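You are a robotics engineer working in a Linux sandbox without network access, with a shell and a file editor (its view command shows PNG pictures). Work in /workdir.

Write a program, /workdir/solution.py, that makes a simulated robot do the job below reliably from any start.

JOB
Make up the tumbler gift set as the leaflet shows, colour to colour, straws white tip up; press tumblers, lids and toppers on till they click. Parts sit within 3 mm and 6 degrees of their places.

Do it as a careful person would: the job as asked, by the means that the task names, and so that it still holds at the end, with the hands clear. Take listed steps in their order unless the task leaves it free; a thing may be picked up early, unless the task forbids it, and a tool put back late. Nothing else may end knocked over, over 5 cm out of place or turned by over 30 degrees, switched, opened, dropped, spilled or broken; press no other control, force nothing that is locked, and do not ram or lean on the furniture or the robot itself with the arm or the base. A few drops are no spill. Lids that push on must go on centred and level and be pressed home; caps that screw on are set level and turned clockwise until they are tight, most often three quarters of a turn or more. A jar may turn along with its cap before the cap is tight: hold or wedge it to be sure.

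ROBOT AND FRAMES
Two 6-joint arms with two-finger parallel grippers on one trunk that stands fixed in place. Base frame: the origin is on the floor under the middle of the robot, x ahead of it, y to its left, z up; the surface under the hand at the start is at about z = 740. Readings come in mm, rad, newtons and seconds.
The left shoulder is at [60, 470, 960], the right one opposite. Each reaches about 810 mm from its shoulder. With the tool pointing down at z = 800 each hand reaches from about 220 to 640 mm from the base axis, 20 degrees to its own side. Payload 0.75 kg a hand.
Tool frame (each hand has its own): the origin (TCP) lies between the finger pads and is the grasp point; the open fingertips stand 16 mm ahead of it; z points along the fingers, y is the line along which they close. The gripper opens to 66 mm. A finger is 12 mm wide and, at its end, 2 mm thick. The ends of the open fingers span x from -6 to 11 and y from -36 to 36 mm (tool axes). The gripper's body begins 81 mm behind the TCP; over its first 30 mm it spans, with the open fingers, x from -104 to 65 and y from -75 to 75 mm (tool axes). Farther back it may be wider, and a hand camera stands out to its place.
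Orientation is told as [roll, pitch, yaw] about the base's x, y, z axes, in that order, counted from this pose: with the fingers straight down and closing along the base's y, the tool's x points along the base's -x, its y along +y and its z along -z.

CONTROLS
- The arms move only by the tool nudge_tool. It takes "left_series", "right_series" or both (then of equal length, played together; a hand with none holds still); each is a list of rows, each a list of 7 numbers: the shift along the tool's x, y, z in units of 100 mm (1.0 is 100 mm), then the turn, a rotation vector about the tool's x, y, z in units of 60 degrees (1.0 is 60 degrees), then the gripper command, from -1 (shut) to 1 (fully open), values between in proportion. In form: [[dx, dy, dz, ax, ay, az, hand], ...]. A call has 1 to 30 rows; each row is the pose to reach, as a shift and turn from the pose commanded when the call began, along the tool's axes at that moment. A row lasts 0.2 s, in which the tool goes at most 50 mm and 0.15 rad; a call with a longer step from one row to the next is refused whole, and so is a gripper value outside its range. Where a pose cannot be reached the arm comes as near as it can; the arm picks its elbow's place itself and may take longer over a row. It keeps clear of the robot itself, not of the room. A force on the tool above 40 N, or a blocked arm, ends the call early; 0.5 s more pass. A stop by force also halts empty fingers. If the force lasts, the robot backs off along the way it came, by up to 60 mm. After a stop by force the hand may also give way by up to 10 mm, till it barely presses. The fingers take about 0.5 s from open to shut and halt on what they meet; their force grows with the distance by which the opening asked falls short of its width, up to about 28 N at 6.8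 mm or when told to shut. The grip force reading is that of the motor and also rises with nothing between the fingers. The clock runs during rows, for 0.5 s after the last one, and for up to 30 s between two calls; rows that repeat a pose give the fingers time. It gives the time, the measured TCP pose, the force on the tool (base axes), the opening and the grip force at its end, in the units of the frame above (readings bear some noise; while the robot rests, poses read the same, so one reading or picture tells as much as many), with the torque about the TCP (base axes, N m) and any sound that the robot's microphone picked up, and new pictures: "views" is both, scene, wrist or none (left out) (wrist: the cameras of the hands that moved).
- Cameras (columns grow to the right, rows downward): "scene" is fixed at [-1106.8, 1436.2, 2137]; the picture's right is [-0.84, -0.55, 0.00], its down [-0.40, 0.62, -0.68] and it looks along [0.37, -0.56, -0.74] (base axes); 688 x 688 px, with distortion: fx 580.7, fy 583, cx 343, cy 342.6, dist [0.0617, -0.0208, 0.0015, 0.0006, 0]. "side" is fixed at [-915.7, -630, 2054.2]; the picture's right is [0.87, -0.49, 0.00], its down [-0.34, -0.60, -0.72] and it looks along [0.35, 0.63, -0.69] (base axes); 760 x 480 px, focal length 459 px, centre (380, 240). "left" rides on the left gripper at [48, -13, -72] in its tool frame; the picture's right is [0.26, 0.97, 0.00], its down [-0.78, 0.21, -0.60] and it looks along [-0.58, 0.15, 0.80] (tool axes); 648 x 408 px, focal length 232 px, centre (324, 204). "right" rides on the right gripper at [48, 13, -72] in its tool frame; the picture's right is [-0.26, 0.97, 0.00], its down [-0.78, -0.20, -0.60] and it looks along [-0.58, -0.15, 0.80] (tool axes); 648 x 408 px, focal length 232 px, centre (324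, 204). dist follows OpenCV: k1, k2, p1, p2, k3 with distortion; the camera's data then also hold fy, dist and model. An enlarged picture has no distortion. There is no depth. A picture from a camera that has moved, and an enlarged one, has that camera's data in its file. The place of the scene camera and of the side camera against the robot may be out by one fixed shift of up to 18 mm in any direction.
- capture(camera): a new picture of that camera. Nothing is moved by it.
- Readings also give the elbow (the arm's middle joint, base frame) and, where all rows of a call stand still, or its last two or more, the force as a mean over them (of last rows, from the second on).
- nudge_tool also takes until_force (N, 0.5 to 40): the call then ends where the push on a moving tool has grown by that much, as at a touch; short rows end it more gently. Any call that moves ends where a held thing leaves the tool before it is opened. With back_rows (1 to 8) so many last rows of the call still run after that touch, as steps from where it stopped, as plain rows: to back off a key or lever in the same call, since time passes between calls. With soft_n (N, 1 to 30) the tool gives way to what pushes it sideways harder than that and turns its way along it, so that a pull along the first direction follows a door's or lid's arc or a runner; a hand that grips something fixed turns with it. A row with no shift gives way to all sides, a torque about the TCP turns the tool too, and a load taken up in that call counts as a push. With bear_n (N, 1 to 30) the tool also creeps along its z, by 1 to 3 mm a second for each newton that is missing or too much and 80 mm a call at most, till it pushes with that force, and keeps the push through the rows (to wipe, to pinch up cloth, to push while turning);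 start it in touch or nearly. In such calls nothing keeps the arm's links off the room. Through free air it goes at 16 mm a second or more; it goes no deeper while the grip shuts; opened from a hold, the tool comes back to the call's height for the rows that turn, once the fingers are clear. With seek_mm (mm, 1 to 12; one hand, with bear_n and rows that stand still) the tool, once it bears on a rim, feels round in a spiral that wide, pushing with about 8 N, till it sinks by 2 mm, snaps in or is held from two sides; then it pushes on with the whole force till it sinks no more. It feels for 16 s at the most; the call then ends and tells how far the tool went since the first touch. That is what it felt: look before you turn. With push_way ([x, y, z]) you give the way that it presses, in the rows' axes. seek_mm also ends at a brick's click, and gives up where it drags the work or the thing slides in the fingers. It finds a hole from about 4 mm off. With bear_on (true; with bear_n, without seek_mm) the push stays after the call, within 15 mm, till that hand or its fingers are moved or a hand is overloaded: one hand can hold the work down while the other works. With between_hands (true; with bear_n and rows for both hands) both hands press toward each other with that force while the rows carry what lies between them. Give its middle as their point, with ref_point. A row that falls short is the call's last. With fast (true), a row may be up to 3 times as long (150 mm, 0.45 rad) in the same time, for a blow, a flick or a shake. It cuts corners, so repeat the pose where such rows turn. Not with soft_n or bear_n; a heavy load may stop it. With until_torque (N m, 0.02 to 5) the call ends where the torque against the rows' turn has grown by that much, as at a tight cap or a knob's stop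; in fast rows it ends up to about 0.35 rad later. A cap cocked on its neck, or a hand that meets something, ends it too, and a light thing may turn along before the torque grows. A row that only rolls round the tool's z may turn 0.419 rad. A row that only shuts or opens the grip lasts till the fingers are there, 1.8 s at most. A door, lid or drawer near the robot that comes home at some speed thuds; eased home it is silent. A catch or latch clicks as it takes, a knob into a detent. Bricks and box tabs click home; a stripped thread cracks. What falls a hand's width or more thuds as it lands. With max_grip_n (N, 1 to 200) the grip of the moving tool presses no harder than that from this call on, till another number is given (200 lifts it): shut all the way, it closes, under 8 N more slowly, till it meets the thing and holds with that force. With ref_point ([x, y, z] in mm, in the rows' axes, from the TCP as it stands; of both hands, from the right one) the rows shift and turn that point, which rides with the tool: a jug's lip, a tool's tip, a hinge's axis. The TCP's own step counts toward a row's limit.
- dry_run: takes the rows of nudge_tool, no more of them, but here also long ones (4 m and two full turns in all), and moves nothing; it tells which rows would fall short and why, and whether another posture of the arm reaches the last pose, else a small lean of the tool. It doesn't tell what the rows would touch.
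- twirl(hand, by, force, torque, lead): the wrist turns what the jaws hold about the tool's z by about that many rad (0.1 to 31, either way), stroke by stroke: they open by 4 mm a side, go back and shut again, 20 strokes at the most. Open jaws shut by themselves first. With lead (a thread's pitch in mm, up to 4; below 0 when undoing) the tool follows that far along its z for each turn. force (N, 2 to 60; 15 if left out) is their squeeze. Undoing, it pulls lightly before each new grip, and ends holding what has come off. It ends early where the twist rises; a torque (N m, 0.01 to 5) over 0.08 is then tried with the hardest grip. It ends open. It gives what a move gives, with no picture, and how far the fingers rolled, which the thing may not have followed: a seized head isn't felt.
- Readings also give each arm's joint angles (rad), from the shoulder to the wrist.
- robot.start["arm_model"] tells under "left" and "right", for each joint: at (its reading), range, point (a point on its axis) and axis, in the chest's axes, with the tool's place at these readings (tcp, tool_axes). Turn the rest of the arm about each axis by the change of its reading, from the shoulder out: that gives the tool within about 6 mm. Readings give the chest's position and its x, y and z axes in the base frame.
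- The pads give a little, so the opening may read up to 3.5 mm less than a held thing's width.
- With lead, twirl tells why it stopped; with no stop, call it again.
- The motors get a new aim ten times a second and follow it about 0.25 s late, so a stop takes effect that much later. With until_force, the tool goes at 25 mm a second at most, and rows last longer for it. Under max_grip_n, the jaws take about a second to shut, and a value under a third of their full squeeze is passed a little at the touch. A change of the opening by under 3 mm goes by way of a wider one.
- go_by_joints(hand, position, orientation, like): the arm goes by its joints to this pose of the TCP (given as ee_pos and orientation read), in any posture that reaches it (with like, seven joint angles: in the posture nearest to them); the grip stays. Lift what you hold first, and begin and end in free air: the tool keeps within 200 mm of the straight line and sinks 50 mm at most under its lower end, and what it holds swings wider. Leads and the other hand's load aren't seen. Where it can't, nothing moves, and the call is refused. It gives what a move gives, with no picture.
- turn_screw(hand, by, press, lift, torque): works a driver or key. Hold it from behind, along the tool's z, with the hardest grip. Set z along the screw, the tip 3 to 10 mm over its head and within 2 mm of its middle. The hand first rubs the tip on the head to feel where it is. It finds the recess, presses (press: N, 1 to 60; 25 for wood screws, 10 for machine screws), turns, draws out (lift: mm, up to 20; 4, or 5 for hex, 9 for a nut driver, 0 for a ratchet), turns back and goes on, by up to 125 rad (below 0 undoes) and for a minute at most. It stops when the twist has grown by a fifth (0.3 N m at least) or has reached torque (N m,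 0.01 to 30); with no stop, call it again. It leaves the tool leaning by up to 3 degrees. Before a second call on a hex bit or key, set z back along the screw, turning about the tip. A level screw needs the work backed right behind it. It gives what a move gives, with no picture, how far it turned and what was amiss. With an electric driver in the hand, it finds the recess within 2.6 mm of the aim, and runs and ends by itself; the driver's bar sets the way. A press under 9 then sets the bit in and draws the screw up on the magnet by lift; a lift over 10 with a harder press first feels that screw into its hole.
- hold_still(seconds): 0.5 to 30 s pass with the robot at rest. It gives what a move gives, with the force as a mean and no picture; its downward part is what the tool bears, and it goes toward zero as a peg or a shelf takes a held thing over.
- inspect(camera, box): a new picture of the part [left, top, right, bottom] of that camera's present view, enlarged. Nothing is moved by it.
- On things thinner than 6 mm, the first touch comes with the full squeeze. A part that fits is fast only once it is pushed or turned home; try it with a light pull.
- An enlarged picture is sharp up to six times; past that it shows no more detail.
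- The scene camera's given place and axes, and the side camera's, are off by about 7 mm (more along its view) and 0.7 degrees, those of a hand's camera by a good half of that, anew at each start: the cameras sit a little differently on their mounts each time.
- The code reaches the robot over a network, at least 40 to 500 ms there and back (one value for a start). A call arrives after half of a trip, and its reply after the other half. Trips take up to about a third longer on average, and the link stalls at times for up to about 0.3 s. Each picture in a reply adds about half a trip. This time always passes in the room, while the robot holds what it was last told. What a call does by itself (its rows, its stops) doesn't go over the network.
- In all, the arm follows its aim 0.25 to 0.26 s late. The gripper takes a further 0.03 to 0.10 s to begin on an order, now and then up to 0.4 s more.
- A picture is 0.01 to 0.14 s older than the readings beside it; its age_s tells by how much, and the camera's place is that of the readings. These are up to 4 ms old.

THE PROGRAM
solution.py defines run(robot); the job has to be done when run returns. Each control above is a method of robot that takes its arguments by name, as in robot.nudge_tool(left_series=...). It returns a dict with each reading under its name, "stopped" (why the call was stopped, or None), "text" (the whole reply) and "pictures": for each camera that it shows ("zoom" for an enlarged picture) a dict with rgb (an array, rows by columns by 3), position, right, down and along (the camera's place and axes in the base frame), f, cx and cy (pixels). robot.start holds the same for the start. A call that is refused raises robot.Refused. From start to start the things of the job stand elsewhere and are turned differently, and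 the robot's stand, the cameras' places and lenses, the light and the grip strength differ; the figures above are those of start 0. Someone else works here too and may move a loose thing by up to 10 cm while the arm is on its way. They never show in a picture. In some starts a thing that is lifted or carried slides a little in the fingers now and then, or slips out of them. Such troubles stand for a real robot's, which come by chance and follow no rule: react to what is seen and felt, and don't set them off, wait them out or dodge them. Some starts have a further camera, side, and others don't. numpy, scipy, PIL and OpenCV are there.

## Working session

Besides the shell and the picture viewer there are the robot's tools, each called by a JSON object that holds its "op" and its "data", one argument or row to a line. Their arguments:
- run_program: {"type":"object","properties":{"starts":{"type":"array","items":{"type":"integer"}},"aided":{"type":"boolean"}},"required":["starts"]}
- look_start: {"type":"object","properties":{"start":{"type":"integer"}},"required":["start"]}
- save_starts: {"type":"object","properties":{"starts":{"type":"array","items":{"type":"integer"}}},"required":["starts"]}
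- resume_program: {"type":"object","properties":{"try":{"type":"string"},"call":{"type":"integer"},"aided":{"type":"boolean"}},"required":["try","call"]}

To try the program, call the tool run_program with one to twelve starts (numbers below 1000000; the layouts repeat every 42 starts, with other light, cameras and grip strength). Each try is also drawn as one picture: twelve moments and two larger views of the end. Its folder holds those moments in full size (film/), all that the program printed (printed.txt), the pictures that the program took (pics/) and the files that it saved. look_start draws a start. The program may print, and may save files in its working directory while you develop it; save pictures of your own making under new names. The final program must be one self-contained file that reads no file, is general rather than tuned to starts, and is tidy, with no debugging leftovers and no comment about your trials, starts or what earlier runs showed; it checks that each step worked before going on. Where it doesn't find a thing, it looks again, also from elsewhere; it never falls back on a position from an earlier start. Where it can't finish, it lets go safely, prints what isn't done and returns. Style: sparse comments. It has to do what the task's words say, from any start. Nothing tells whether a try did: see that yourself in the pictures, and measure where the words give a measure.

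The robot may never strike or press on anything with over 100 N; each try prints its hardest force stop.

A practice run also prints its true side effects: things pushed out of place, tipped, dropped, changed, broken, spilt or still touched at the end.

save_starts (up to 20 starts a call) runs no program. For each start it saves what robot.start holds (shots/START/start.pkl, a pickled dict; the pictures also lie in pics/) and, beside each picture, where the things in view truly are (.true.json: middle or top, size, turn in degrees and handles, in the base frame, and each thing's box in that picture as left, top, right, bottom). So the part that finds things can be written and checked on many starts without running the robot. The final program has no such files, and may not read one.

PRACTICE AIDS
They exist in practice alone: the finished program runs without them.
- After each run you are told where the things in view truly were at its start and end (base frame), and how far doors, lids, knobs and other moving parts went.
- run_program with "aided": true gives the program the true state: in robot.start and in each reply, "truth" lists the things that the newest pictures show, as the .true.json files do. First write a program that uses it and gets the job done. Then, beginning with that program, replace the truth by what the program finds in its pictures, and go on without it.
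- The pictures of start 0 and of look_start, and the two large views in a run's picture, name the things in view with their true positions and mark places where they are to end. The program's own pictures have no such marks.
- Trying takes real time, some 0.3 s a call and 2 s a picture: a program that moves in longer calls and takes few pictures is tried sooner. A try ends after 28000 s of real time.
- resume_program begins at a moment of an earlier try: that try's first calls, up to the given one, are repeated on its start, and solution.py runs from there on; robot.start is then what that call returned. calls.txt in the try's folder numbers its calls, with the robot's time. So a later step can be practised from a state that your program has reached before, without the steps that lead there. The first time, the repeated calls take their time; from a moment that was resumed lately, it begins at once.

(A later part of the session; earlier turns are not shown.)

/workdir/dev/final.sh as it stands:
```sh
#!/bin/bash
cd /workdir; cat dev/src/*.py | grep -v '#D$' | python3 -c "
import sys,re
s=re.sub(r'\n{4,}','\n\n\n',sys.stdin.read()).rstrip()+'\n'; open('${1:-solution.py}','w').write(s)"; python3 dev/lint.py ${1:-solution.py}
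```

```bash
cd /workdir && cp -r dev/src dev/src_020 && dev/final.sh && wc -l solution.py && grep -n "DBG\|#D\|open(\|truth" solution.py; awk 'length>120' solution.py | wc -l; grep -n "#" solution.py | grep -v "# -----" | cut -c1-160
```

```text
unused local carved {'total'}
2464 lines
2463 solution.py
0
158:# Cross-sections of a finger (x from, x to, y from, y to, z) and the hand's blocks, in tool axes.
199:# A part is a stack of tubes about its axis, told from the middle of its underside.
803:# What points about a standing part look like; x is towards the camera.
1043:# A joint rests anywhere in a band about its command: it sags under load and sticks by friction.
1204:# An upright box with rounded corners; a cylinder has no half sizes.
1460:# Where the survey looks: x, y outward from the middle of the bench, heading outward and slope.
1659:# seat: height of the part's underside on what takes it; entry: how far it goes into that;
1660:# width: what the jaws meet; berth: their opening about it; press: the force that clicks it on;
1661:# tips: how high the fingertips stay on a standing part; least: how high they must be to put it on;
1662:# fallen: where along its axis a part that does not stand is gripped.
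1674:# A grip is the hand's tilt and roll against the part's axis, and the height of the grasp point on that axis.
1803:        # The closing jaws turn a small lying part square, so they may come askew to it.
```

```bash
cd /workdir && grep -v '#D$' dev/src/6_scout.py
```

```text
# ---------------------------------------------------------------- looking for the parts

KINDS = ('boot', 'tumbler', 'lid', 'straw', 'topper')

# Where the survey looks: x, y outward from the middle of the bench, heading outward and slope.
MIDDLE = 70.0
SURVEY = ((620, 30, -20, 65), (390, 0, -30, 65), (400, 130, 0, 50), (380, 380, 45, 50), (390, 260, -15, 65),
          (620, 270, -8, 65), (560, 330, 0, 50), (620, 510, 8, 65), (390, 510, 10, 65), (400, 400, -35, 50))

Audition = namedtuple('Audition', 'merit middle axis state')


def overhead(heading, slope, distance):
    return lambda h, s, reach, gaze: ((wrapped(h - heading) / 0.35) ** 2 + ((s - slope) / 0.16) ** 2
                                      + ((reach - distance) / 60) ** 2 + ((gaze - 0.3) / 0.1) ** 2)


def sideways(heading, slope, avoid):
    return lambda h, s, reach, gaze: (7 * np.cos(h - heading) ** 2 + ((s - slope) / 0.2) ** 2
                                      + ((reach - 210) / 80) ** 2 + ((gaze - 0.5) / 0.25) ** 2
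                                      + sum(3 * ramp(abs(wrapped(h - old)), 0.6, 0.15) for old in avoid))


class Scout(Pilot):
    """Finds the stand and the parts, at the start and whenever one is not where it was."""

    def __init__(self, robot):
        super().__init__(robot)
        self.stand = self.world.add('stand', COLOURS)
        self.parts = {(kind, colour): self.world.add(kind, colour) for kind in KINDS for colour in COLOURS}
        self.sockets = {colour: self.world.add('socket', colour) for colour in COLOURS}
        self.first_views, self.first_scene = [], []

    def glance(self, arm, point, wish, subjects=()):
        """A picture of a point, if the arm is free and can get one."""
        if self.held(arm):
            return []
        self.park(self.other(arm))
        q = self.vantage(arm, point, wish)
        if q is None:
            return []
        arm.jaws = OPEN
        self.travel(arm, q)
        view = self.picture(arm, subjects)
        return [view]

    def sweep(self, turn=0.0):
        views = []
        for arm in self.arms:
            for x, y, heading, slope in SURVEY:
                wish = overhead(-arm.side * (heading + turn) * DEG, slope * DEG, 370 + 4 * (65 - slope))
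                views += self.glance(arm, np.array([x, MIDDLE - arm.side * y, TABLE]), wish)
        return views

    def revisit(self, views, count):
        """Fit what is known to earlier pictures, then place their cameras by the result."""
        for view in views:
            self.world.drift(view.arm, view.q, 400)
            self.world.aim(view)
            self.align(view, count)
        for view in views:
            self.world.drift(view.arm, view.q, 4000)
            self.world.aim(view)

    def place_stand(self, views):
        world, stand = self.world, self.stand
        sightings = [find_stand(view) for view in views]
        order = np.argsort([-sighting[0] for sighting in sightings])
        score, colours, middle, yaw = sightings[order[0]]
        if score > 0.4:
            stand.colour, stand.pieces = colours, pieces_of('stand', colours)
            world.put(stand, np.r_[middle[:2], TABLE], spin(2, yaw), [30, 30, 0.1, 0.05, 0.05, 6])
            self.revisit([views[i] for i in order], 1)

    def identify(self, views, things, sure=0.3):
        """Place the things that the pictures show standing, the clearest first; return the doubtful ones."""
        world, doubtful = self.world, {}
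        for least in (0.52, sure, sure):
            solids = self.solids()
            for thing in [thing for thing in things if thing.p is None]:
                field = votes(views, thing.kind, thing.colour, solids)
                for other in world.known():
                    if not other.holder and other.kind != 'socket':
                        field[norm((GROUND - world.pose(other)[0])[..., :2]) < 0.8 * (other.radius + thing.radius)] = 0
                score, spot = doubtful[thing] = peaks(field, 1)[0]
                if score > (least if thing.kind == 'tumbler' else least + 0.1):
                    world.put(thing, spot, np.eye(3), [4, 4, 2, 1, 1, 0])
                    if thing.kind == 'straw':
                        world.tie(self.sockets[thing.colour], thing, spot, [0.5, 0.5, 0.5, 0, 0, 0])
        self.revisit(views, 8)
        return {thing: spot for thing, (score, spot) in doubtful.items() if thing.p is None and score > 0.1}

    def solids(self, margin=0.0):
        return [self.world.solid(thing, margin) for thing in self.world.known() if not thing.holder]

    def circle(self, point, distance=380.0, subjects=()):
        """Pictures of a point from several sides."""
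        free = [arm for arm in self.arms if not self.held(arm)]
        free.sort(key=lambda arm: norm(point - shoulder(arm.side)))
        sides = [(arm, turn) for arm in free[:1] for turn in (-65, 0, 65)]
        sides += [(arm, 0) for arm in free[1:] if norm(point - shoulder(arm.side)) < 560 + distance]
        slope = (55 if point[2] < TABLE + 100 else 35) * DEG
        return [view for arm, turn in sides for view in self.glance(
            arm, point, overhead(bearing(point - shoulder(arm.side)) + turn * DEG, slope, distance), subjects)]

    def survey(self):
        world, things = self.world, list(self.parts.values())
        for arm in self.arms:
            world.find_mount(world.view(arm, self.robot.start['pictures'][arm.name]))
            self.driver.jump(arm, self.raised(arm, arm.q, CRUISE))
        views = []
        for turn in (0, 30):
            views += self.sweep(turn)
            if self.stand.p is None:
                self.place_stand(views)
            if self.stand.p is None:
                continue
            for thing, spot in self.identify(views, things).items():
                closer = self.circle(spot)
                self.revisit(closer, 4)
                self.identify(closer, [thing], 0.22)
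            if all(thing.p is not None for thing in things):
                break
        if self.stand.p is None:
            raise Mishap('the gift stand was not found')
        self.terrain = Terrain.carved(views, self.solids(4))
        self.first_views, self.first_scene = views, world.scene()

    def sightings(self, thing, views, near):
        """Where the pictures show a part's colour that was not there at first, the likeliest place first."""
        traces, voxels = Traces(thing, views, near, self.world.scene()), Terrain.VOXELS[:, :, :40] - [48, 0, 0]
        share = np.concatenate([traces.share(slab, 5) for slab in np.array_split(voxels, 8)])
        reach = np.minimum(*(norm(voxels[:, :, :1, :2] - shoulder(side)[:2]) for side in (-1, 1)))
        shown = (share > 0.6) & (reach < 740)
        if any(other is thing for other, *_ in self.first_scene):
            shown[shown] = Traces(thing, self.first_views, near, self.first_scene).share(voxels[shown], 7) < 0.6
        resting = [blob for blob in blobs(voxels, share * shown) if self.clearance(blob).min() < 10 + thing.radius]
        found = [(rating - min(norm((middle - near)[:2]) / 2000, 0.2), middle, axis)
                 for blob in resting[:4] for rating, middle, axis in traces.poses(blob)[:1]]
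        return [(middle, axis) for rating, middle, axis in sorted(found, key=lambda pose: -pose[0]) if rating > 0.33]

    def audition(self, thing, views, middle, axis):
        """Fit a part to pictures from one starting pose; return the merit and the filter's state."""
        world, fits = self.world, []
        before = world.x, world.P
        world.x, world.P = world.x.copy(), world.P.copy()
        world.put(thing, middle - axis * thing.height / 2, frame(axis), [3, 3, 3] + [min(8, 300 / thing.height)] * 3,
                  pivot=thing.height / 2)
        for view in views * 2:
            world.drift(view.arm, view.q, 400)
            fits.append(world.fit(view, thing))
        fits = fits[len(views):]
        merit = sum(fit.seen * max(2 * fit.share - 1, -0.3) for fit in fits)
        merit += 12 * axis[2] - 10 * max(TABLE - 5 - world.solid(thing)[:, 2].min(), 0)
        if thing.kind == 'boot':
            merit += 30 * sum(openness(view, *world.pose(thing)) for view in views)
        result = Audition(merit * (sum(map(matches, fits)) > 1), world.point(thing, thing.height / 2),
                          world.pose(thing)[1][:, 2], (world.x, world.P, thing.p, thing.R))
        (world.x, world.P), thing.p = before, None
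        return result

    def adopt(self, thing, views, poses):
        """Give a part whichever of these poses its outline fits best, if any; a lying one is also tried end for end."""
        trials = [self.audition(thing, views, middle, axis) for _, middle, axis in poses]
        for again in (True, True, False):
            best = max(trials, key=lambda trial: trial.merit)
            if again and best.merit > 0 and best.axis[2] < 0.9:
                trials += [self.audition(thing, views, best.middle, way * best.axis) for way in (1, -1)]
        if best.merit > 0:
            self.world.x, self.world.P, thing.p, thing.R = best.state

    def scrutinise(self, thing, views, middle, axis):
        """Take close pictures of a sighting and settle from them how the part lies."""
        ends = middle + np.outer([-0.5, 0.5], axis) * thing.height
        closer = self.circle(middle, 200 + thing.height / 2, surround(ends, thing.radius + 20))
        self.revisit(closer, 3)
        around = middle + np.outer(np.linspace(-0.2, 0.2, 9), axis) * thing.height
        self.adopt(thing, closer, Traces(thing, closer + views, middle, self.world.scene()).poses(around))

    def search(self, thing, top=0.0):
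        """Look for a thing about where it was, then all over the bench."""
        near = self.world.pose(self.stand)[0] if thing.last is None else np.r_[thing.last[:2], TABLE]
        self.cautions = [Block(*near[:2], max(top, TRAY_FLOOR + thing.height) + 30, 150)]
        try:
            for pictures in (lambda: self.circle(near), self.sweep):
                views = pictures()
                self.revisit(views, 4)
                if views and thing is self.stand:
                    self.place_stand(views)
                elif views:
                    for rank, (middle, axis) in enumerate(self.sightings(thing, views, near)[:2]):
                        thing.last = thing.last if rank else middle
                        if thing.p is None:
                            self.scrutinise(thing, views, middle, axis)
                if thing.p is not None:
                    return
        finally:
            self.cautions = []
        raise Mishap(f'the {thing} was not found')
```

View /workdir/runs/020_start845/film.png

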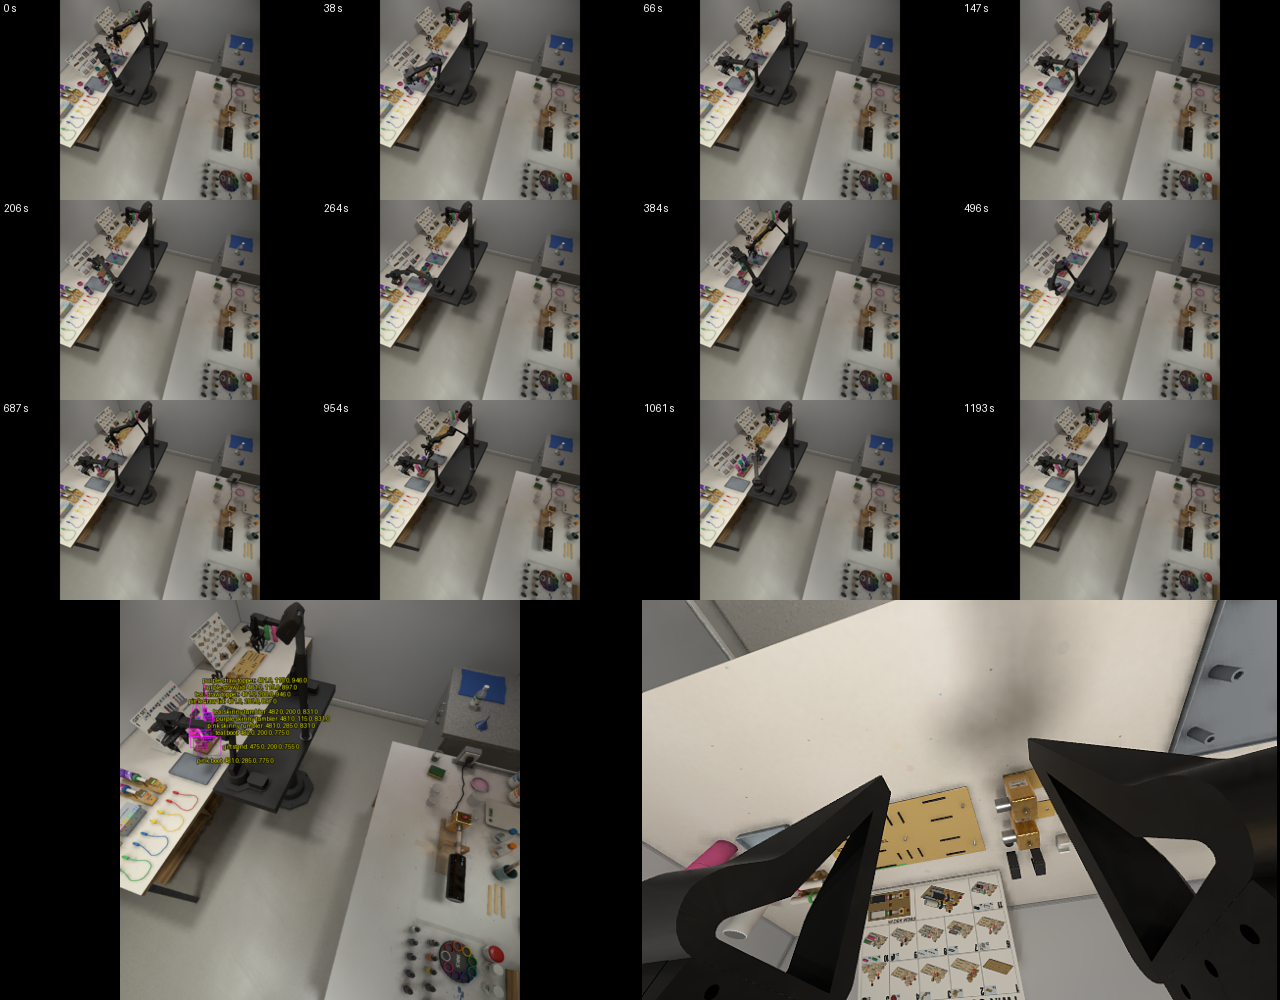

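```bash
cd /workdir && sed -n 192,785p solution.py
```

```text
# ---------------------------------------------------------------- the parts

COLOURS = ('pink', 'teal', 'purple')
HUES = {'pink': (326, 21), 'teal': (177, 19), 'purple': (259, 22), 'wood': (26, 13), 'yellow': (49, 12)}
RING_PITCH = 86.0

# A part is a stack of tubes about its axis, told from the middle of its underside.
Piece = namedtuple('Piece', 'paint bore radius foot top bevel_foot bevel_top rough x', defaults=(0.0, 0.0, 1.0, 0.0))


def pieces_of(kind, colour):
    if kind == 'stand':
        return [Piece(c, 31.2, 35.3, 22, 30, x=RING_PITCH * (i - 1)) for i, c in enumerate(colour)]
    return {
        'boot': [Piece(colour, 0, 30, 0, 26, 1.5, 0.9)],
        'tumbler': [Piece('swirl', 0, 26.75, 0, 126.7, 1.5), Piece('plain', 24.6, 26.6, 126.7, 130),
                    Piece('mouth', 0, 23.6, 128.9, 129)],
        'lid': [Piece(colour, 0, 27, 8.4, 18), Piece('hidden', 0, 23.3, 0, 8.4)],
        'socket': [Piece('hidden', 5, 8, 0, 30)],
        'straw': [Piece(colour, 0, 4, 0, 145.5, 0.8), Piece('plain', 0, 4.1, 145.5, 164, rough=1.3),
                  Piece('hidden', 0, 3.9, 164, 164.8), Piece('black', 0, 3.0, 164.8, 164.9, rough=1.5)],
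        'topper': [Piece(colour, 0, 8.95, 0, 11, 0.3), Piece(colour, 0, 12, 11, 24.2, 2.9, 4.2, 3.0),
                   Piece('yellow', 0, 4.0, 24.6, 26.9, 0, 1.4, 1.5)],
    }[kind]


class Thing:
    def __init__(self, kind, colour, index):
        self.kind, self.colour = kind, colour
        self.slot = slice(index, index + 6)
        self.pieces = pieces_of(kind, colour)
        self.height = max(piece.top for piece in self.pieces)
        self.radius = max(piece.radius for piece in self.pieces)
        self.p = self.R = self.last = self.holder = None
        self.seated = self.clicked = False
        self.counts, self.tried, self.vantages = Counter(), [], []

    def __str__(self):
        return self.kind if self.kind == 'stand' else f'{self.colour} {self.kind}'


def piece_points(piece, margin=0.0, count=12, heights=2):
    """Rings of points about a piece, in the part's frame."""
    ring = spin(2, np.arange(count) * 2 * np.pi / count)[..., 0] * max(piece.radius + margin, 0)
    return np.vstack([ring + [piece.x, 0, z] for z in np.linspace(piece.foot, piece.top, heights)])


def piece_outline(piece, eye, spacing):
    """Points and outward normals of a piece's silhouette, seen from `eye` in the part's frame."""
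    r, a, b = piece.radius, piece.bevel_foot, piece.bevel_top
    bore = piece.bore * (piece.paint in COLOURS)
    corners = [(bore, piece.foot), (r - a, piece.foot), (r, piece.foot + a), (r, piece.top - b), (r - b, piece.top)]
    corners += [(bore + 1.5, piece.top), (bore, piece.top - 1.5)] if bore else [(0, piece.top)]
    corners = np.array(list(dict.fromkeys(corners)), float)
    faces = unit((np.roll(corners, -1, 0) - corners)[:, ::-1] * [1, -1])
    centre = np.array([piece.x, 0, 0])
    eye = eye - centre
    angles = np.linspace(0, 2 * np.pi, int(np.clip(2 * np.pi * r / spacing, 16, 72)), endpoint=False)
    radial = np.stack([np.cos(angles), np.sin(angles), 0 * angles], 1)
    points, normals = [], []
    for i, (reach, z) in enumerate(corners):
        if reach > 0:
            ring = reach * radial + z * UP
            before, after = (f[0] * radial + f[1] * UP for f in (faces[i - 1], faces[i]))
            s, t = ((eye - ring) * before).sum(1), ((eye - ring) * after).sum(1)
            points.append(ring[s * t < 0])
            normals.append((before * abs(t)[:, None] + after * abs(s)[:, None])[s * t < 0])
    length = piece.top - b - piece.foot - a
    if norm(eye[:2]) > r + 1 and length > 2:
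        count = int(np.clip(length / spacing, 1, 30))
        heights = piece.foot + a + (np.arange(count) + 0.5) * length / count
        for way in (1, -1):
            angle = np.arctan2(eye[1], eye[0]) + way * np.arccos(r / norm(eye[:2]))
            out = np.array([np.cos(angle), np.sin(angle), 0])
            points.append(r * out + np.outer(heights, UP))
            normals.append(np.tile(out, (count, 1)))
    return np.concatenate(points) + centre, unit(np.concatenate(normals))


def entries(offset, rays, axis, bore, radius, foot, top):
    """How far rays go before they enter tubes, from origins at `offset` from the tubes; inf where they miss."""
    height, climb = (offset * axis).sum(-1), (rays * axis).sum(-1) + 1e-12
    a, b = 1 - climb ** 2 + 1e-12, (rays * offset).sum(-1) - height * climb
    c = (offset ** 2).sum(-1) - height ** 2
    ends = (foot - height) / climb, (top - height) / climb
    with np.errstate(invalid='ignore'):
        outer, inner = (np.sqrt(b * b - a * (c - r ** 2)) for r in (radius, bore))
        enter = np.maximum(np.minimum(*ends), (-b - outer) / a)
        leave = np.minimum(np.maximum(*ends), (-b + outer) / a)
        enter = np.where(abs(enter * a + b) < inner, (-b + inner) / a, enter)
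        return np.where((enter < leave) & (enter > 0), enter, np.inf)


def first_hits(eye, rays, tubes, skip=None):
    """Index of the tube that each ray meets first, or -1."""
    centre = np.array([p + R[:, 0] * piece.x for _, piece, p, R in tubes])
    axis = np.array([R[:, 2] for *_, R in tubes])
    enter = entries(eye - centre, rays[:, None], axis, *np.array([piece[1:5] for _, piece, *_ in tubes], float).T)
    enter[:, np.arange(len(tubes)) == skip] = np.inf
    return np.where(np.isfinite(enter.min(1)), enter.argmin(1), -1)


# ---------------------------------------------------------------- pictures


def tint(image, colour):
    a = image[..., 0] - (image[..., 1] + image[..., 2]) / 2
    b = (image[..., 1] - image[..., 2]) * 0.866
    chroma = np.hypot(a, b)
    hue, width = HUES[colour]
    off = abs((np.arctan2(b, a) / DEG - hue + 180) % 360 - 180)
    return ramp(off, 1.3 * width, 0.7 * width) * ramp(chroma / (image.max(-1) + 1), 0.15, 0.3) * ramp(chroma, 6, 14)


def white_balance(rgb):
    image = rgb.astype(np.float32)
    high, low = image.max(2), image.min(2)
    grey = image[(high > 90) & (high < 245) & (high - low < 0.25 * high)]
    if len(grey) < 500:
        return np.ones(3, np.float32)
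    return 1 / np.median(grey / grey.mean(1, keepdims=True), 0)


def closed(mask, gap):
    size = 2 * int(gap / 2) + 3
    return cv2.morphologyEx(mask, cv2.MORPH_CLOSE, np.ones((size, size), np.uint8))


def sample(image, uv):
    uv = uv.astype(np.float32)
    return cv2.remap(image, uv[..., 0], uv[..., 1], cv2.INTER_LINEAR, borderMode=cv2.BORDER_REPLICATE)


class View:
    """A hand camera's picture. The filter keeps its place p and axes R up to date."""

    def __init__(self, arm, picture):
        self.arm, self.q = arm, arm.q.copy()
        self.rgb, self.f = picture['rgb'], picture['f']
        self.centre = np.array([picture['cx'], picture['cy']]) - 0.5
        self.p = self.R = self.free = self.hands = None
        self.tints = {}

    @property
    def image(self):
        return cv2.transform(self.rgb.astype(np.float32), np.diag(self.arm.balance))

    def tint(self, colour):
        if colour not in self.tints:
            self.tints[colour] = np.rint(255 * tint(cv2.GaussianBlur(self.image, (0, 0), 0.7), colour)).astype(np.uint8)
        return self.tints[colour] / np.float32(255)

    def field(self, paint, colour, scale):
        """A picture that is high where the paint shows."""
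        if paint in ('mouth', 'plain'):
            return -5 * np.log(self.image.mean(2) + 15)
        if paint == 'black':
            return ramp(self.image.max(2), 90, 45)
        if paint == 'swirl':
            return closed(self.tint(colour), 10 * scale)
        return self.tint(paint)

    def depth(self, points):
        return (points - self.p) @ self.R[:, 2]

    def project(self, points):
        d = (points - self.p) @ self.R
        return self.centre + self.f * d[..., :2] / np.maximum(d[..., 2:], 1)

    def mask(self, hulls):
        """Mark as hidden what is dark and lies where the hands should be, and note how far off they are."""
        hands = np.full(self.rgb.shape[:2], 9999, np.int16)
        for hull in sorted(hulls, key=lambda hull: -self.depth(hull).min()):
            if self.depth(hull).max() > 10:
                corners = np.clip(self.project(hull), -20000, 20000).astype(np.int32)
                cv2.fillConvexPoly(hands, cv2.convexHull(corners), self.depth(hull).min())
        smooth = cv2.blur(self.image, (3, 3))
        hidden = (cv2.erode(hands, np.ones((5, 5))) < 9999) & (smooth.max(2) < 85) & (np.ptp(smooth, axis=2) < 40)
        hidden[[0, -1]] = hidden[:, [0, -1]] = True
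        hands[[0, -1]] = hands[:, [0, -1]] = 0
        self.free = 1 - cv2.dilate(hidden.astype(np.uint8), np.ones((9, 9)))
        self.hands = cv2.erode(hands, np.ones((13, 13)))

    def pixels(self, points):
        uv = np.rint(np.clip(self.project(points), 0, np.array(self.free.shape[::-1]) - 1)).astype(int)
        return uv[..., 1], uv[..., 0]

    def read(self, picture, points):
        """The picture's values at points in space; zero outside it."""
        pixels = self.pixels(points)
        return picture[pixels] * self.free[pixels] * (self.depth(points) > 20)

    def sees(self, points):
        pixels, depth = self.pixels(points), self.depth(points)
        return (depth > 20) & ((self.free[pixels] > 0) | (depth < self.hands[pixels] - 3))

    def edges(self, uv, normal, paint, colour, window, scale):
        """Offsets along the normals to the best edge of that paint, and where one was found."""
        margin = int(max(7, 6.5 * scale))
        steps = np.arange(-round(2 * window) - margin, round(2 * window) + margin + 1) / 2
        lines = uv[:, None] + steps[:, None] * normal[:, None]
        image, tangent = self.image, (normal[:, ::-1] * [1, -1])[:, None]
        strip = sum(sample(image, lines + k * tangent) for k in (-1, 0, 1)) / 3
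        change = 2 * np.gradient(strip, axis=1)
        rise = change.mean(2)
        whole = np.sqrt(((change - rise[..., None]) ** 2).sum(2) + 0.3 * rise ** 2)
        own = tint(strip, paint if paint in HUES else colour or 'wood')

        def at(values, *shifts):
            return np.max([values[:, margin + k:len(steps) - margin + k] for k in shifts], 0)

        def calm(way):
            return 1 / (1 + (at(whole, *way * np.arange(5, margin)) / 3.5) ** 2)

        strength = np.maximum(at(rise, 0), 0) / 2 if paint == 'black' else at(whole, 0)
        if paint in HUES:
            score = at(own, -3, -5) * at(1 - own, 5, 6)
        elif paint == 'black':
            score = ramp(at(strip.max(2), -4), 80, 50)
        elif paint == 'mouth':
            score = 2 * calm(-1) * ramp(at(strip.max(2), -5), 160, 100)
        elif paint == 'swirl':
            score = 1.5 * calm(1) * (1 - at(own, 5))
        else:
            score = np.maximum(1.5 * calm(1), at(own, 5)) * (1 - at(own, -5))
        steps = steps[margin:-margin]
        score = score * strength * np.exp(-0.5 * (steps / window) ** 2)
        score[:, 1:-1] *= (strength[:, 1:-1] >= strength[:, 2:]) & (strength[:, 1:-1] >= strength[:, :-2])
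        best, rows = score[:, 1:-1].argmax(1) + 1, np.arange(len(uv))
        a, b, c = (strength[rows, best + k] for k in (-1, 0, 1))
        return steps[best] + 0.25 * np.clip((a - c) / (a - 2 * b + c - 1e-6), -1, 1), score[rows, best] > 2.5

    def best_shift(self, uv, normal, field, spread, width):
        """The shift in the picture that puts `field` inside an outline and not outside it."""
        reach = min(3 * np.sqrt(np.linalg.eigvalsh(spread)[-1]) + 1, 60)
        ticks = np.linspace(-reach, reach, 2 * int(min(reach, 20)) + 1)
        shifts = np.stack(np.meshgrid(ticks, ticks), -1).reshape(-1, 2)
        width = max(width, 0.6 * (ticks[1] - ticks[0]))
        field = cv2.GaussianBlur(field, (0, 0), 0.6 * width)
        points = uv + shifts[:, None]
        score = np.clip(sample(field, points - width * normal) - sample(field, points + width * normal), -1, 1).mean(1)
        unlikely = (shifts @ np.linalg.inv(spread + np.eye(2)) * shifts).sum(1)
        return shifts[(score - 0.008 * unlikely).argmax()]


# ---------------------------------------------------------------- the filter

ARM_SPREAD = np.r_[np.array([0.8, 0.8, 0.8, 2.5, 2.5, 3.0]) * DEG, np.array([0.1, 0.15, 0.4, 0.4]) * DEG,
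                   4, 4, 4, [0.25 * DEG] * 3, [0.9] * 3, [0.18 * DEG] * 3]
OFFSET, FLEX, MOUNT, DRIFT = slice(0, 6), slice(6, 10), slice(10, 16), slice(16, 22)

Outline = namedtuple('Outline', 'paint points normals rough', defaults=(1.0,))
Fit = namedtuple('Fit', 'seen share surprise')
MATCH = 0.45


def matches(fit, least=MATCH):
    return fit.seen >= 8 and fit.share > least and fit.surprise < 40


class World:
    """Each arm's joint offsets, flex, camera mount and drift, and the pose of every thing."""

    def __init__(self, arms):
        self.arms = arms
        self.things = []
        self.x = np.zeros(2 * len(ARM_SPREAD))
        self.P = np.diag(np.tile(ARM_SPREAD, 2) ** 2)
        self.drifted_at = {arm: arm.q for arm in arms}

    def add(self, kind, colour):
        thing = Thing(kind, colour, len(self.x))
        self.x, self.P = np.pad(self.x, (0, 6)), np.pad(self.P, (0, 6))
        self.things.append(thing)
        return thing

    def known(self):
        return [thing for thing in self.things if thing.p is not None]

    def part(self, arm, which):
        start = self.arms.index(arm) * len(ARM_SPREAD)
        return slice(start + which.start, start + which.stop)

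    def bend(self, arm, q):
        load = gravity(arm.side, q)
        return self.x[self.part(arm, OFFSET)] + load * np.pad(self.x[self.part(arm, FLEX)], 1)

    def chain(self, arm, q):
        """Where the arm truly is when its joints read q."""
        chain = forward(arm.side, q + self.bend(arm, q))
        drift = self.x[self.part(arm, DRIFT)]
        return chain._replace(p=chain.p + drift[:3], R=rotation(drift[3:]) @ chain.R)

    def tool(self, arm):
        return self.chain(arm, arm.q)[:2]

    def joints(self, arm, p, R):
        """The readings at which the tool truly has this pose."""
        drift = self.x[self.part(arm, DRIFT)]
        true = inverse(arm.side, p - drift[:3], rotation(-drift[3:]) @ R)
        return true - self.bend(arm, true - self.bend(arm, true))

    def camera(self, arm, q):
        p, R = self.chain(arm, q)[:2]
        place, axes = camera_mount(arm.side)
        mount = self.x[self.part(arm, MOUNT)]
        return p + R @ (place + mount[:3]), R @ rotation(mount[3:]) @ axes

    def local(self, thing):
        change = self.x[thing.slot]
        return thing.p + change[:3], rotation(change[3:]) @ thing.R

    def pose(self, thing):
        p, R = self.local(thing)
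        if thing.holder:
            at, axes = self.tool(thing.holder)
            return at + axes @ p, axes @ R
        return p, R

    def point(self, thing, height):
        p, R = self.pose(thing)
        return p + R[:, 2] * height

    def grasped(self, thing):
        """How far up its axis a held part has the grasp point."""
        p, R = self.local(thing)
        return (GRIP - p) @ R[:, 2]

    def stands(self, thing):
        return self.pose(thing)[1][2, 2] > np.cos(15 * DEG)

    def solid(self, thing, margin=0.0):
        """Points whose convex hull holds the thing."""
        p, R = self.pose(thing)
        if thing.kind == 'stand':
            return p + np.array(list(itertools.product((-130, 130), (-61, 61), (0, 30)))) @ R.T
        return p + np.vstack([piece_points(piece, margin) for piece in thing.pieces]) @ R.T

    def scene(self):
        return [(thing, self.pose(thing), self.solid(thing)) for thing in self.known() if not thing.holder]

    def put(self, thing, p, R, spread, holder=None, pivot=0.0):
        """Start a thing's estimate afresh, in the base frame or in the holder's tool frame."""
        thing.p, thing.R, thing.holder = np.array(p, float), R, holder
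        self.x[thing.slot] = self.P[thing.slot] = self.P[:, thing.slot] = 0
        self.loosen(thing, spread, pivot)

    def tie(self, thing, base, p, spread, pivot=0.0):
        """Stand a thing upright at p, with an estimate that follows that of its base."""
        self.put(thing, p, np.eye(3), spread, pivot=pivot)
        follow = carried(np.eye(6), p - self.pose(base)[0])
        self.P[thing.slot] += follow @ self.P[base.slot]
        self.P[:, thing.slot] += self.P[:, base.slot] @ follow.T

    def forget(self, thing):
        thing.last = self.point(thing, thing.height / 2)
        thing.p, thing.holder, thing.seated = None, None, False

    def loosen(self, thing, spread, pivot=0.0):
        twists = carried(np.diag(np.array(spread, float) * [1, 1, 1, DEG, DEG, DEG]), -pivot * thing.R[:, 2])
        self.P[thing.slot, thing.slot] += twists @ twists.T

    def slacken(self, thing, amount):
        """A held part may have shifted between the fingers; a round topper may also have rolled."""
        turns = [3.5, 3.5, 1.0] if thing.kind == 'topper' else [0.4, 1.5, 0.4]
        self.loosen(thing, amount * np.r_[1.0, 0.2, 1.0, turns], self.grasped(thing))

    def jostle(self, things, spread):
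        """These things may have shifted as one."""
        shifts = np.zeros((len(self.x), 2))
        for thing in things:
            shifts[thing.slot][:2] = spread * np.eye(2)
        self.P += shifts @ shifts.T

    def drift(self, arm, q, at_least=0.0):
        """The part of the arm's error that no model holds is renewed as the arm moves."""
        before, now = forward(arm.side, self.drifted_at[arm]), forward(arm.side, q)
        way = norm(now.p - before.p) + 200 * norm(rotvec(now.R @ before.R.T))
        keep = np.exp(-max(way + 4, at_least) / 250)
        part = self.part(arm, DRIFT)
        self.x[part] *= keep
        self.P[part] *= keep
        self.P[:, part] *= keep
        self.P[part, part] += np.diag(ARM_SPREAD[DRIFT] ** 2) * (1 - keep ** 2)
        self.drifted_at[arm] = q

    def hand_twists(self, arm, q, point):
        chain = self.chain(arm, q)
        joints = np.vstack([levers(arm.side, chain, point).T, chain.axes.T])
        twists = np.zeros((6, len(self.x)))
        twists[:, self.part(arm, OFFSET)] = joints
        twists[:, self.part(arm, FLEX)] = (joints * gravity(arm.side, q))[:, 1:5]
        twists[:, self.part(arm, DRIFT)] = carried(np.eye(6), point - chain.p)
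        return twists, np.kron(np.eye(2), chain.R)

    def thing_twists(self, thing, point):
        twists, turned = np.zeros((6, len(self.x))), np.eye(6)
        if thing.holder:
            twists, turned = self.hand_twists(thing.holder, thing.holder.q, point)
        twists[:, thing.slot] = carried(turned, point - self.pose(thing)[0])
        return twists

    def twists(self, view, thing, point):
        """How a thing (None: the camera's own fingers) moves against the camera with the state."""
        twists, turned = self.hand_twists(view.arm, view.q, point)
        twists = self.thing_twists(thing, point) - twists if thing else 0 * twists
        twists[:, self.part(view.arm, MOUNT)] = -carried(turned, point - view.p)
        return twists

    def doubt(self, thing, base, point):
        """Size and heading of the greatest level uncertainty between two things at a point."""
        twists = (self.thing_twists(thing, point) - self.thing_twists(base, point))[:2]
        sizes, ways = np.linalg.eigh(twists @ self.P @ twists.T)
        return np.sqrt(sizes[1]), np.arctan2(ways[1, 1], ways[0, 1])

    def aim(self, view):
        view.p, view.R = self.camera(view.arm, view.q)

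    def view(self, arm, picture):
        view = View(arm, picture)
        self.aim(view)
        hulls = []
        for other in self.arms:
            chain = self.chain(other, other.q)
            parts = finger_hulls(other.gap)
            if other is not arm:
                parts += [np.array(list(itertools.product(*block))) for block in hand_blocks(other.side)]
                parts = [part + 4 * np.sign(part - part.mean(0)) for part in parts]
            hulls += [chain.p + part @ chain.R.T for part in parts]
        view.mask(hulls)
        return view

    def outlines(self, view, thing):
        """The stretches of a thing's silhouette that nothing hides and that stand out."""
        tubes = [(other, piece, *pose) for other in self.known() for pose in [self.pose(other)]
                 for piece in other.pieces]
        shades = np.array([other.colour if piece.paint == 'swirl' else piece.paint
                           for other, piece, *_ in tubes] + [''])
        found = []
        for i, (other, piece, p, R) in enumerate(tubes):
            if other is not thing or piece.paint == 'hidden':
                continue
            pixel = max(view.depth(p + R @ [piece.x, 0, (piece.foot + piece.top) / 2]), 40) / view.f
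            if piece.paint == 'plain' and pixel > 0.8 or piece.radius < 3 * pixel:
                continue
            points, normals = piece_outline(piece, (view.p - p) @ R, 5 * pixel)
            points, normals = p + points @ R.T, normals @ R.T
            inner = first_hits(view.p, unit(points - normals - view.p), tubes)
            outer = first_hits(view.p, unit(points + max(1.5, 3 * pixel) * normals - view.p), tubes,
                               None if piece.bore else i)
            keep = view.sees(points) & (inner == i) & (shades[outer] != shades[i])
            if piece.paint == 'swirl':
                keep &= (shades[outer] != 'plain') & (shades[outer] != 'mouth')
            if keep.any():
                found.append(Outline(piece.paint, points[keep], normals[keep], piece.rough))
        return found

    def finger_outlines(self, view):
        p, R = self.chain(view.arm, view.q)[:2]
        found = []
        for (a, b, out), way in itertools.product(FINGER_EDGES, (1, -1)):
            a, b = (p + R @ ((np.array(end) + [0, view.arm.gap / 2, 0]) * [1, way, 1]) for end in (a, b))
            normal = unit(np.cross(a - view.p, b - view.p))
            normal *= np.sign(normal @ R @ (np.array(out) * [1, way, 1]))
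            found.append(Outline('black', a + np.outer(np.linspace(0.12, 0.88, 8), b - a), np.tile(normal, (8, 1))))
        return found

    def fit(self, view, thing, least=MATCH):
        """Fit a thing's outline to a picture; a fit that matches updates the filter."""
        before, tries = self.x, []
        leads = thing and {'tumbler': ['mouth', 'plain', 'swirl'], 'straw': ['any', thing.colour]}.get(thing.kind)
        for lead in (leads or ['any']) + [None]:
            self.x = before
            tries.append(self.descend(view, thing, lead) + (self.x,))
            if matches(tries[-1][0], 0.7) or tries[0][0].seen < 6:
                break
        result, update, self.x = max(tries, key=lambda option: option[0].share - option[0].surprise / 200)
        if matches(result, least):
            self.P = self.P - update[0] @ update[1] @ update[0].T
            self.P = (self.P + self.P.T) / 2
        else:
            self.x = before
        self.aim(view)
        return result

    def refit(self, view, thing):
        """Fit a held part anew: slid down in the fingers or, if it has been astray, end for end."""
        (p, R), before = self.local(thing), (self.x, self.P, thing.p, thing.R)
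        down = unit(self.tool(thing.holder)[1][2] * [-1, 0, -1])
        starts = [(p + slide * down, R) for slide in range(0, 36, 5)]
        if thing.last is not None and thing.kind in ('tumbler', 'straw'):
            starts += [(p + (thing.height + slide) * R[:, 2], R * [1, -1, -1]) for slide in range(-12, 13, 4)]
        trials = [(8, None, before)]
        for p, R in starts:
            self.x, self.P = before[0].copy(), before[1].copy()
            self.put(thing, p, R, [0] * 6, thing.holder)
            self.slacken(thing, 4)
            fit = self.fit(view, thing, 0.6)
            if matches(fit, 0.6):
                trials.append((fit.seen * (2 * fit.share - 1) - fit.surprise / 4, fit, (self.x, self.P, p, R)))
        _, fit, (self.x, self.P, thing.p, thing.R) = max(trials, key=lambda trial: trial[0])
        self.aim(view)
        return fit

    def descend(self, view, thing, lead):
        """Shift the outline of the leading paint as a whole, then let it close in on the edges."""
        before, result, update = self.x, Fit(0, 0.0, 0.0), None
        for window in (None if lead else 6, 4, 2.5, 2):
            self.aim(view)
            outlines = self.outlines(view, thing) if thing else self.finger_outlines(view)
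            seen = sum(len(o.points) for o in outlines)
            if seen < 6:
                return Fit(seen, 0.0, 0.0), None
            if not window:
                leading = [o for o in outlines if o.paint == lead and len(o.points) > 25]
                outlines = leading or [o for o in outlines if o.paint not in ('plain', 'yellow')]
            origin = self.pose(thing)[0] if thing else view.p
            twists = self.twists(view, thing, origin)
            spread = twists @ self.P @ twists.T
            rows = self.edge_rows(view, thing, outlines, origin, spread, window)
            if rows is None:
                continue
            in_hand = thing is not None and thing.holder is view.arm
            depth = (self.point(thing, self.grasped(thing)) - view.p) * 0.3 / thing.radius if in_hand else np.zeros(3)
            information, pull, share = solve_edges(rows, spread, twists @ (self.x - before), depth)
            gain = np.linalg.inv(np.eye(6) + information @ spread)
            self.x = before + self.P @ twists.T @ gain @ pull
            result = Fit(seen, share, gain @ pull @ spread @ gain @ pull)
            update = self.P @ twists.T, gain @ information
        return result, update

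    def edge_rows(self, view, thing, outlines, origin, spread, window):
        """For each outline: offsets in pixels, their gradients, validity, scale and roughness."""
        rows = []
        for paint, points, normals, rough in outlines:
            uv, normal = view.project(points), unit((normals @ view.R)[:, :2])
            d = (points - view.p) @ view.R
            scale = view.f / np.median(d[:, 2])
            slope = np.c_[normal, -(normal * d[:, :2]).sum(1) / d[:, 2]] * view.f / d[:, 2:] @ view.R.T
            gradient = np.c_[slope, np.cross(points - origin, slope)]
            if window:
                offsets, found = view.edges(uv, normal, paint, thing and thing.colour,
                                            window * max(1, scale / 2.5), scale)
            elif thing and len(uv) >= 6:
                across = scale * view.R[:, :2].T @ carried(np.eye(6), points.mean(0) - origin)[:3]
                shift = view.best_shift(uv, normal, view.field(paint, thing.colour, scale),
                                        across @ spread @ across.T, 1.2 if thing.kind == 'stand' else 2.0)
                offsets, found, scale = normal @ shift, np.ones(len(uv), bool), 2 * scale + 6
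            else:
                continue
            rows.append((offsets, gradient, found, scale * rough, rough))
        return rows or None

    def find_mount(self, view):
        """Place the camera on its hand by the edges of the open fingers."""
        ticks = np.arange(-14, 14.1, 1.5)
        shifts = np.array(list(itertools.product(ticks, repeat=3)))
        R = self.chain(view.arm, view.q).R
        dark = cv2.GaussianBlur(ramp(view.image.max(2), 95, 55).astype(np.float32), (0, 0), 1.5)
        score = -0.013 * (shifts ** 2).sum(1)
        for _, points, normals, _ in self.finger_outlines(view):
            uv, normal = view.project(points - (shifts @ R.T)[:, None]), unit((normals @ view.R)[:, :2])
            score += (sample(dark, uv - 3 * normal) - sample(dark, uv + 3 * normal)).sum(1)
        self.x[self.part(view.arm, MOUNT)][:3] += shifts[score.argmax()]
        return matches(self.fit(view, None))


def solve_edges(rows, spread, moved, depth):
    """Robustly boil edge offsets down to information on the relative pose.

    Each outline may be a little off and a little fat or thin, and the whole may seem off by `depth`.
    """
    offsets, gradient, found = (np.concatenate([row[k] for row in rows]) for k in range(3))
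    group = np.concatenate([np.full(len(row[0]), i) for i, row in enumerate(rows)])
    scales, rough = np.array([row[3:] for row in rows]).T
    slack = np.c_[0.12 * rough[group, None] * gradient[:, :3], (0.25 + 0.08 * scales)[group]]
    slack = (slack[:, None] * np.eye(len(rows))[group][..., None]).reshape(len(group), -1)
    slack = np.c_[slack, gradient[:, :3] @ depth]
    design, wanted = np.c_[gradient, slack], offsets + gradient @ moved
    tolerance = np.maximum(0.9, 0.3 * scales)[group]
    base = found / (0.55 * tolerance) ** 2 / np.maximum(1, np.bincount(group) / 14)[group]
    misfit = offsets / 2
    for _ in range(4):
        weight = base / (1 + (misfit / tolerance) ** 2) ** 2
        square, pull = design.T @ (design * weight[:, None]), design.T @ (weight * wanted)
        loose = np.linalg.inv(square[6:, 6:] + np.eye(slack.shape[1]))
        information = square[:6, :6] - square[:6, 6:] @ loose @ square[6:, :6]
        firm = pull[:6] - square[:6, 6:] @ loose @ pull[6:]
        step = spread @ np.linalg.solve(np.eye(6) + information @ spread, firm)
        misfit = wanted - design @ np.r_[step, loose @ (pull[6:] - square[6:, :6] @ step)]
    return information, firm, (found & (abs(misfit) < tolerance)).mean()
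```

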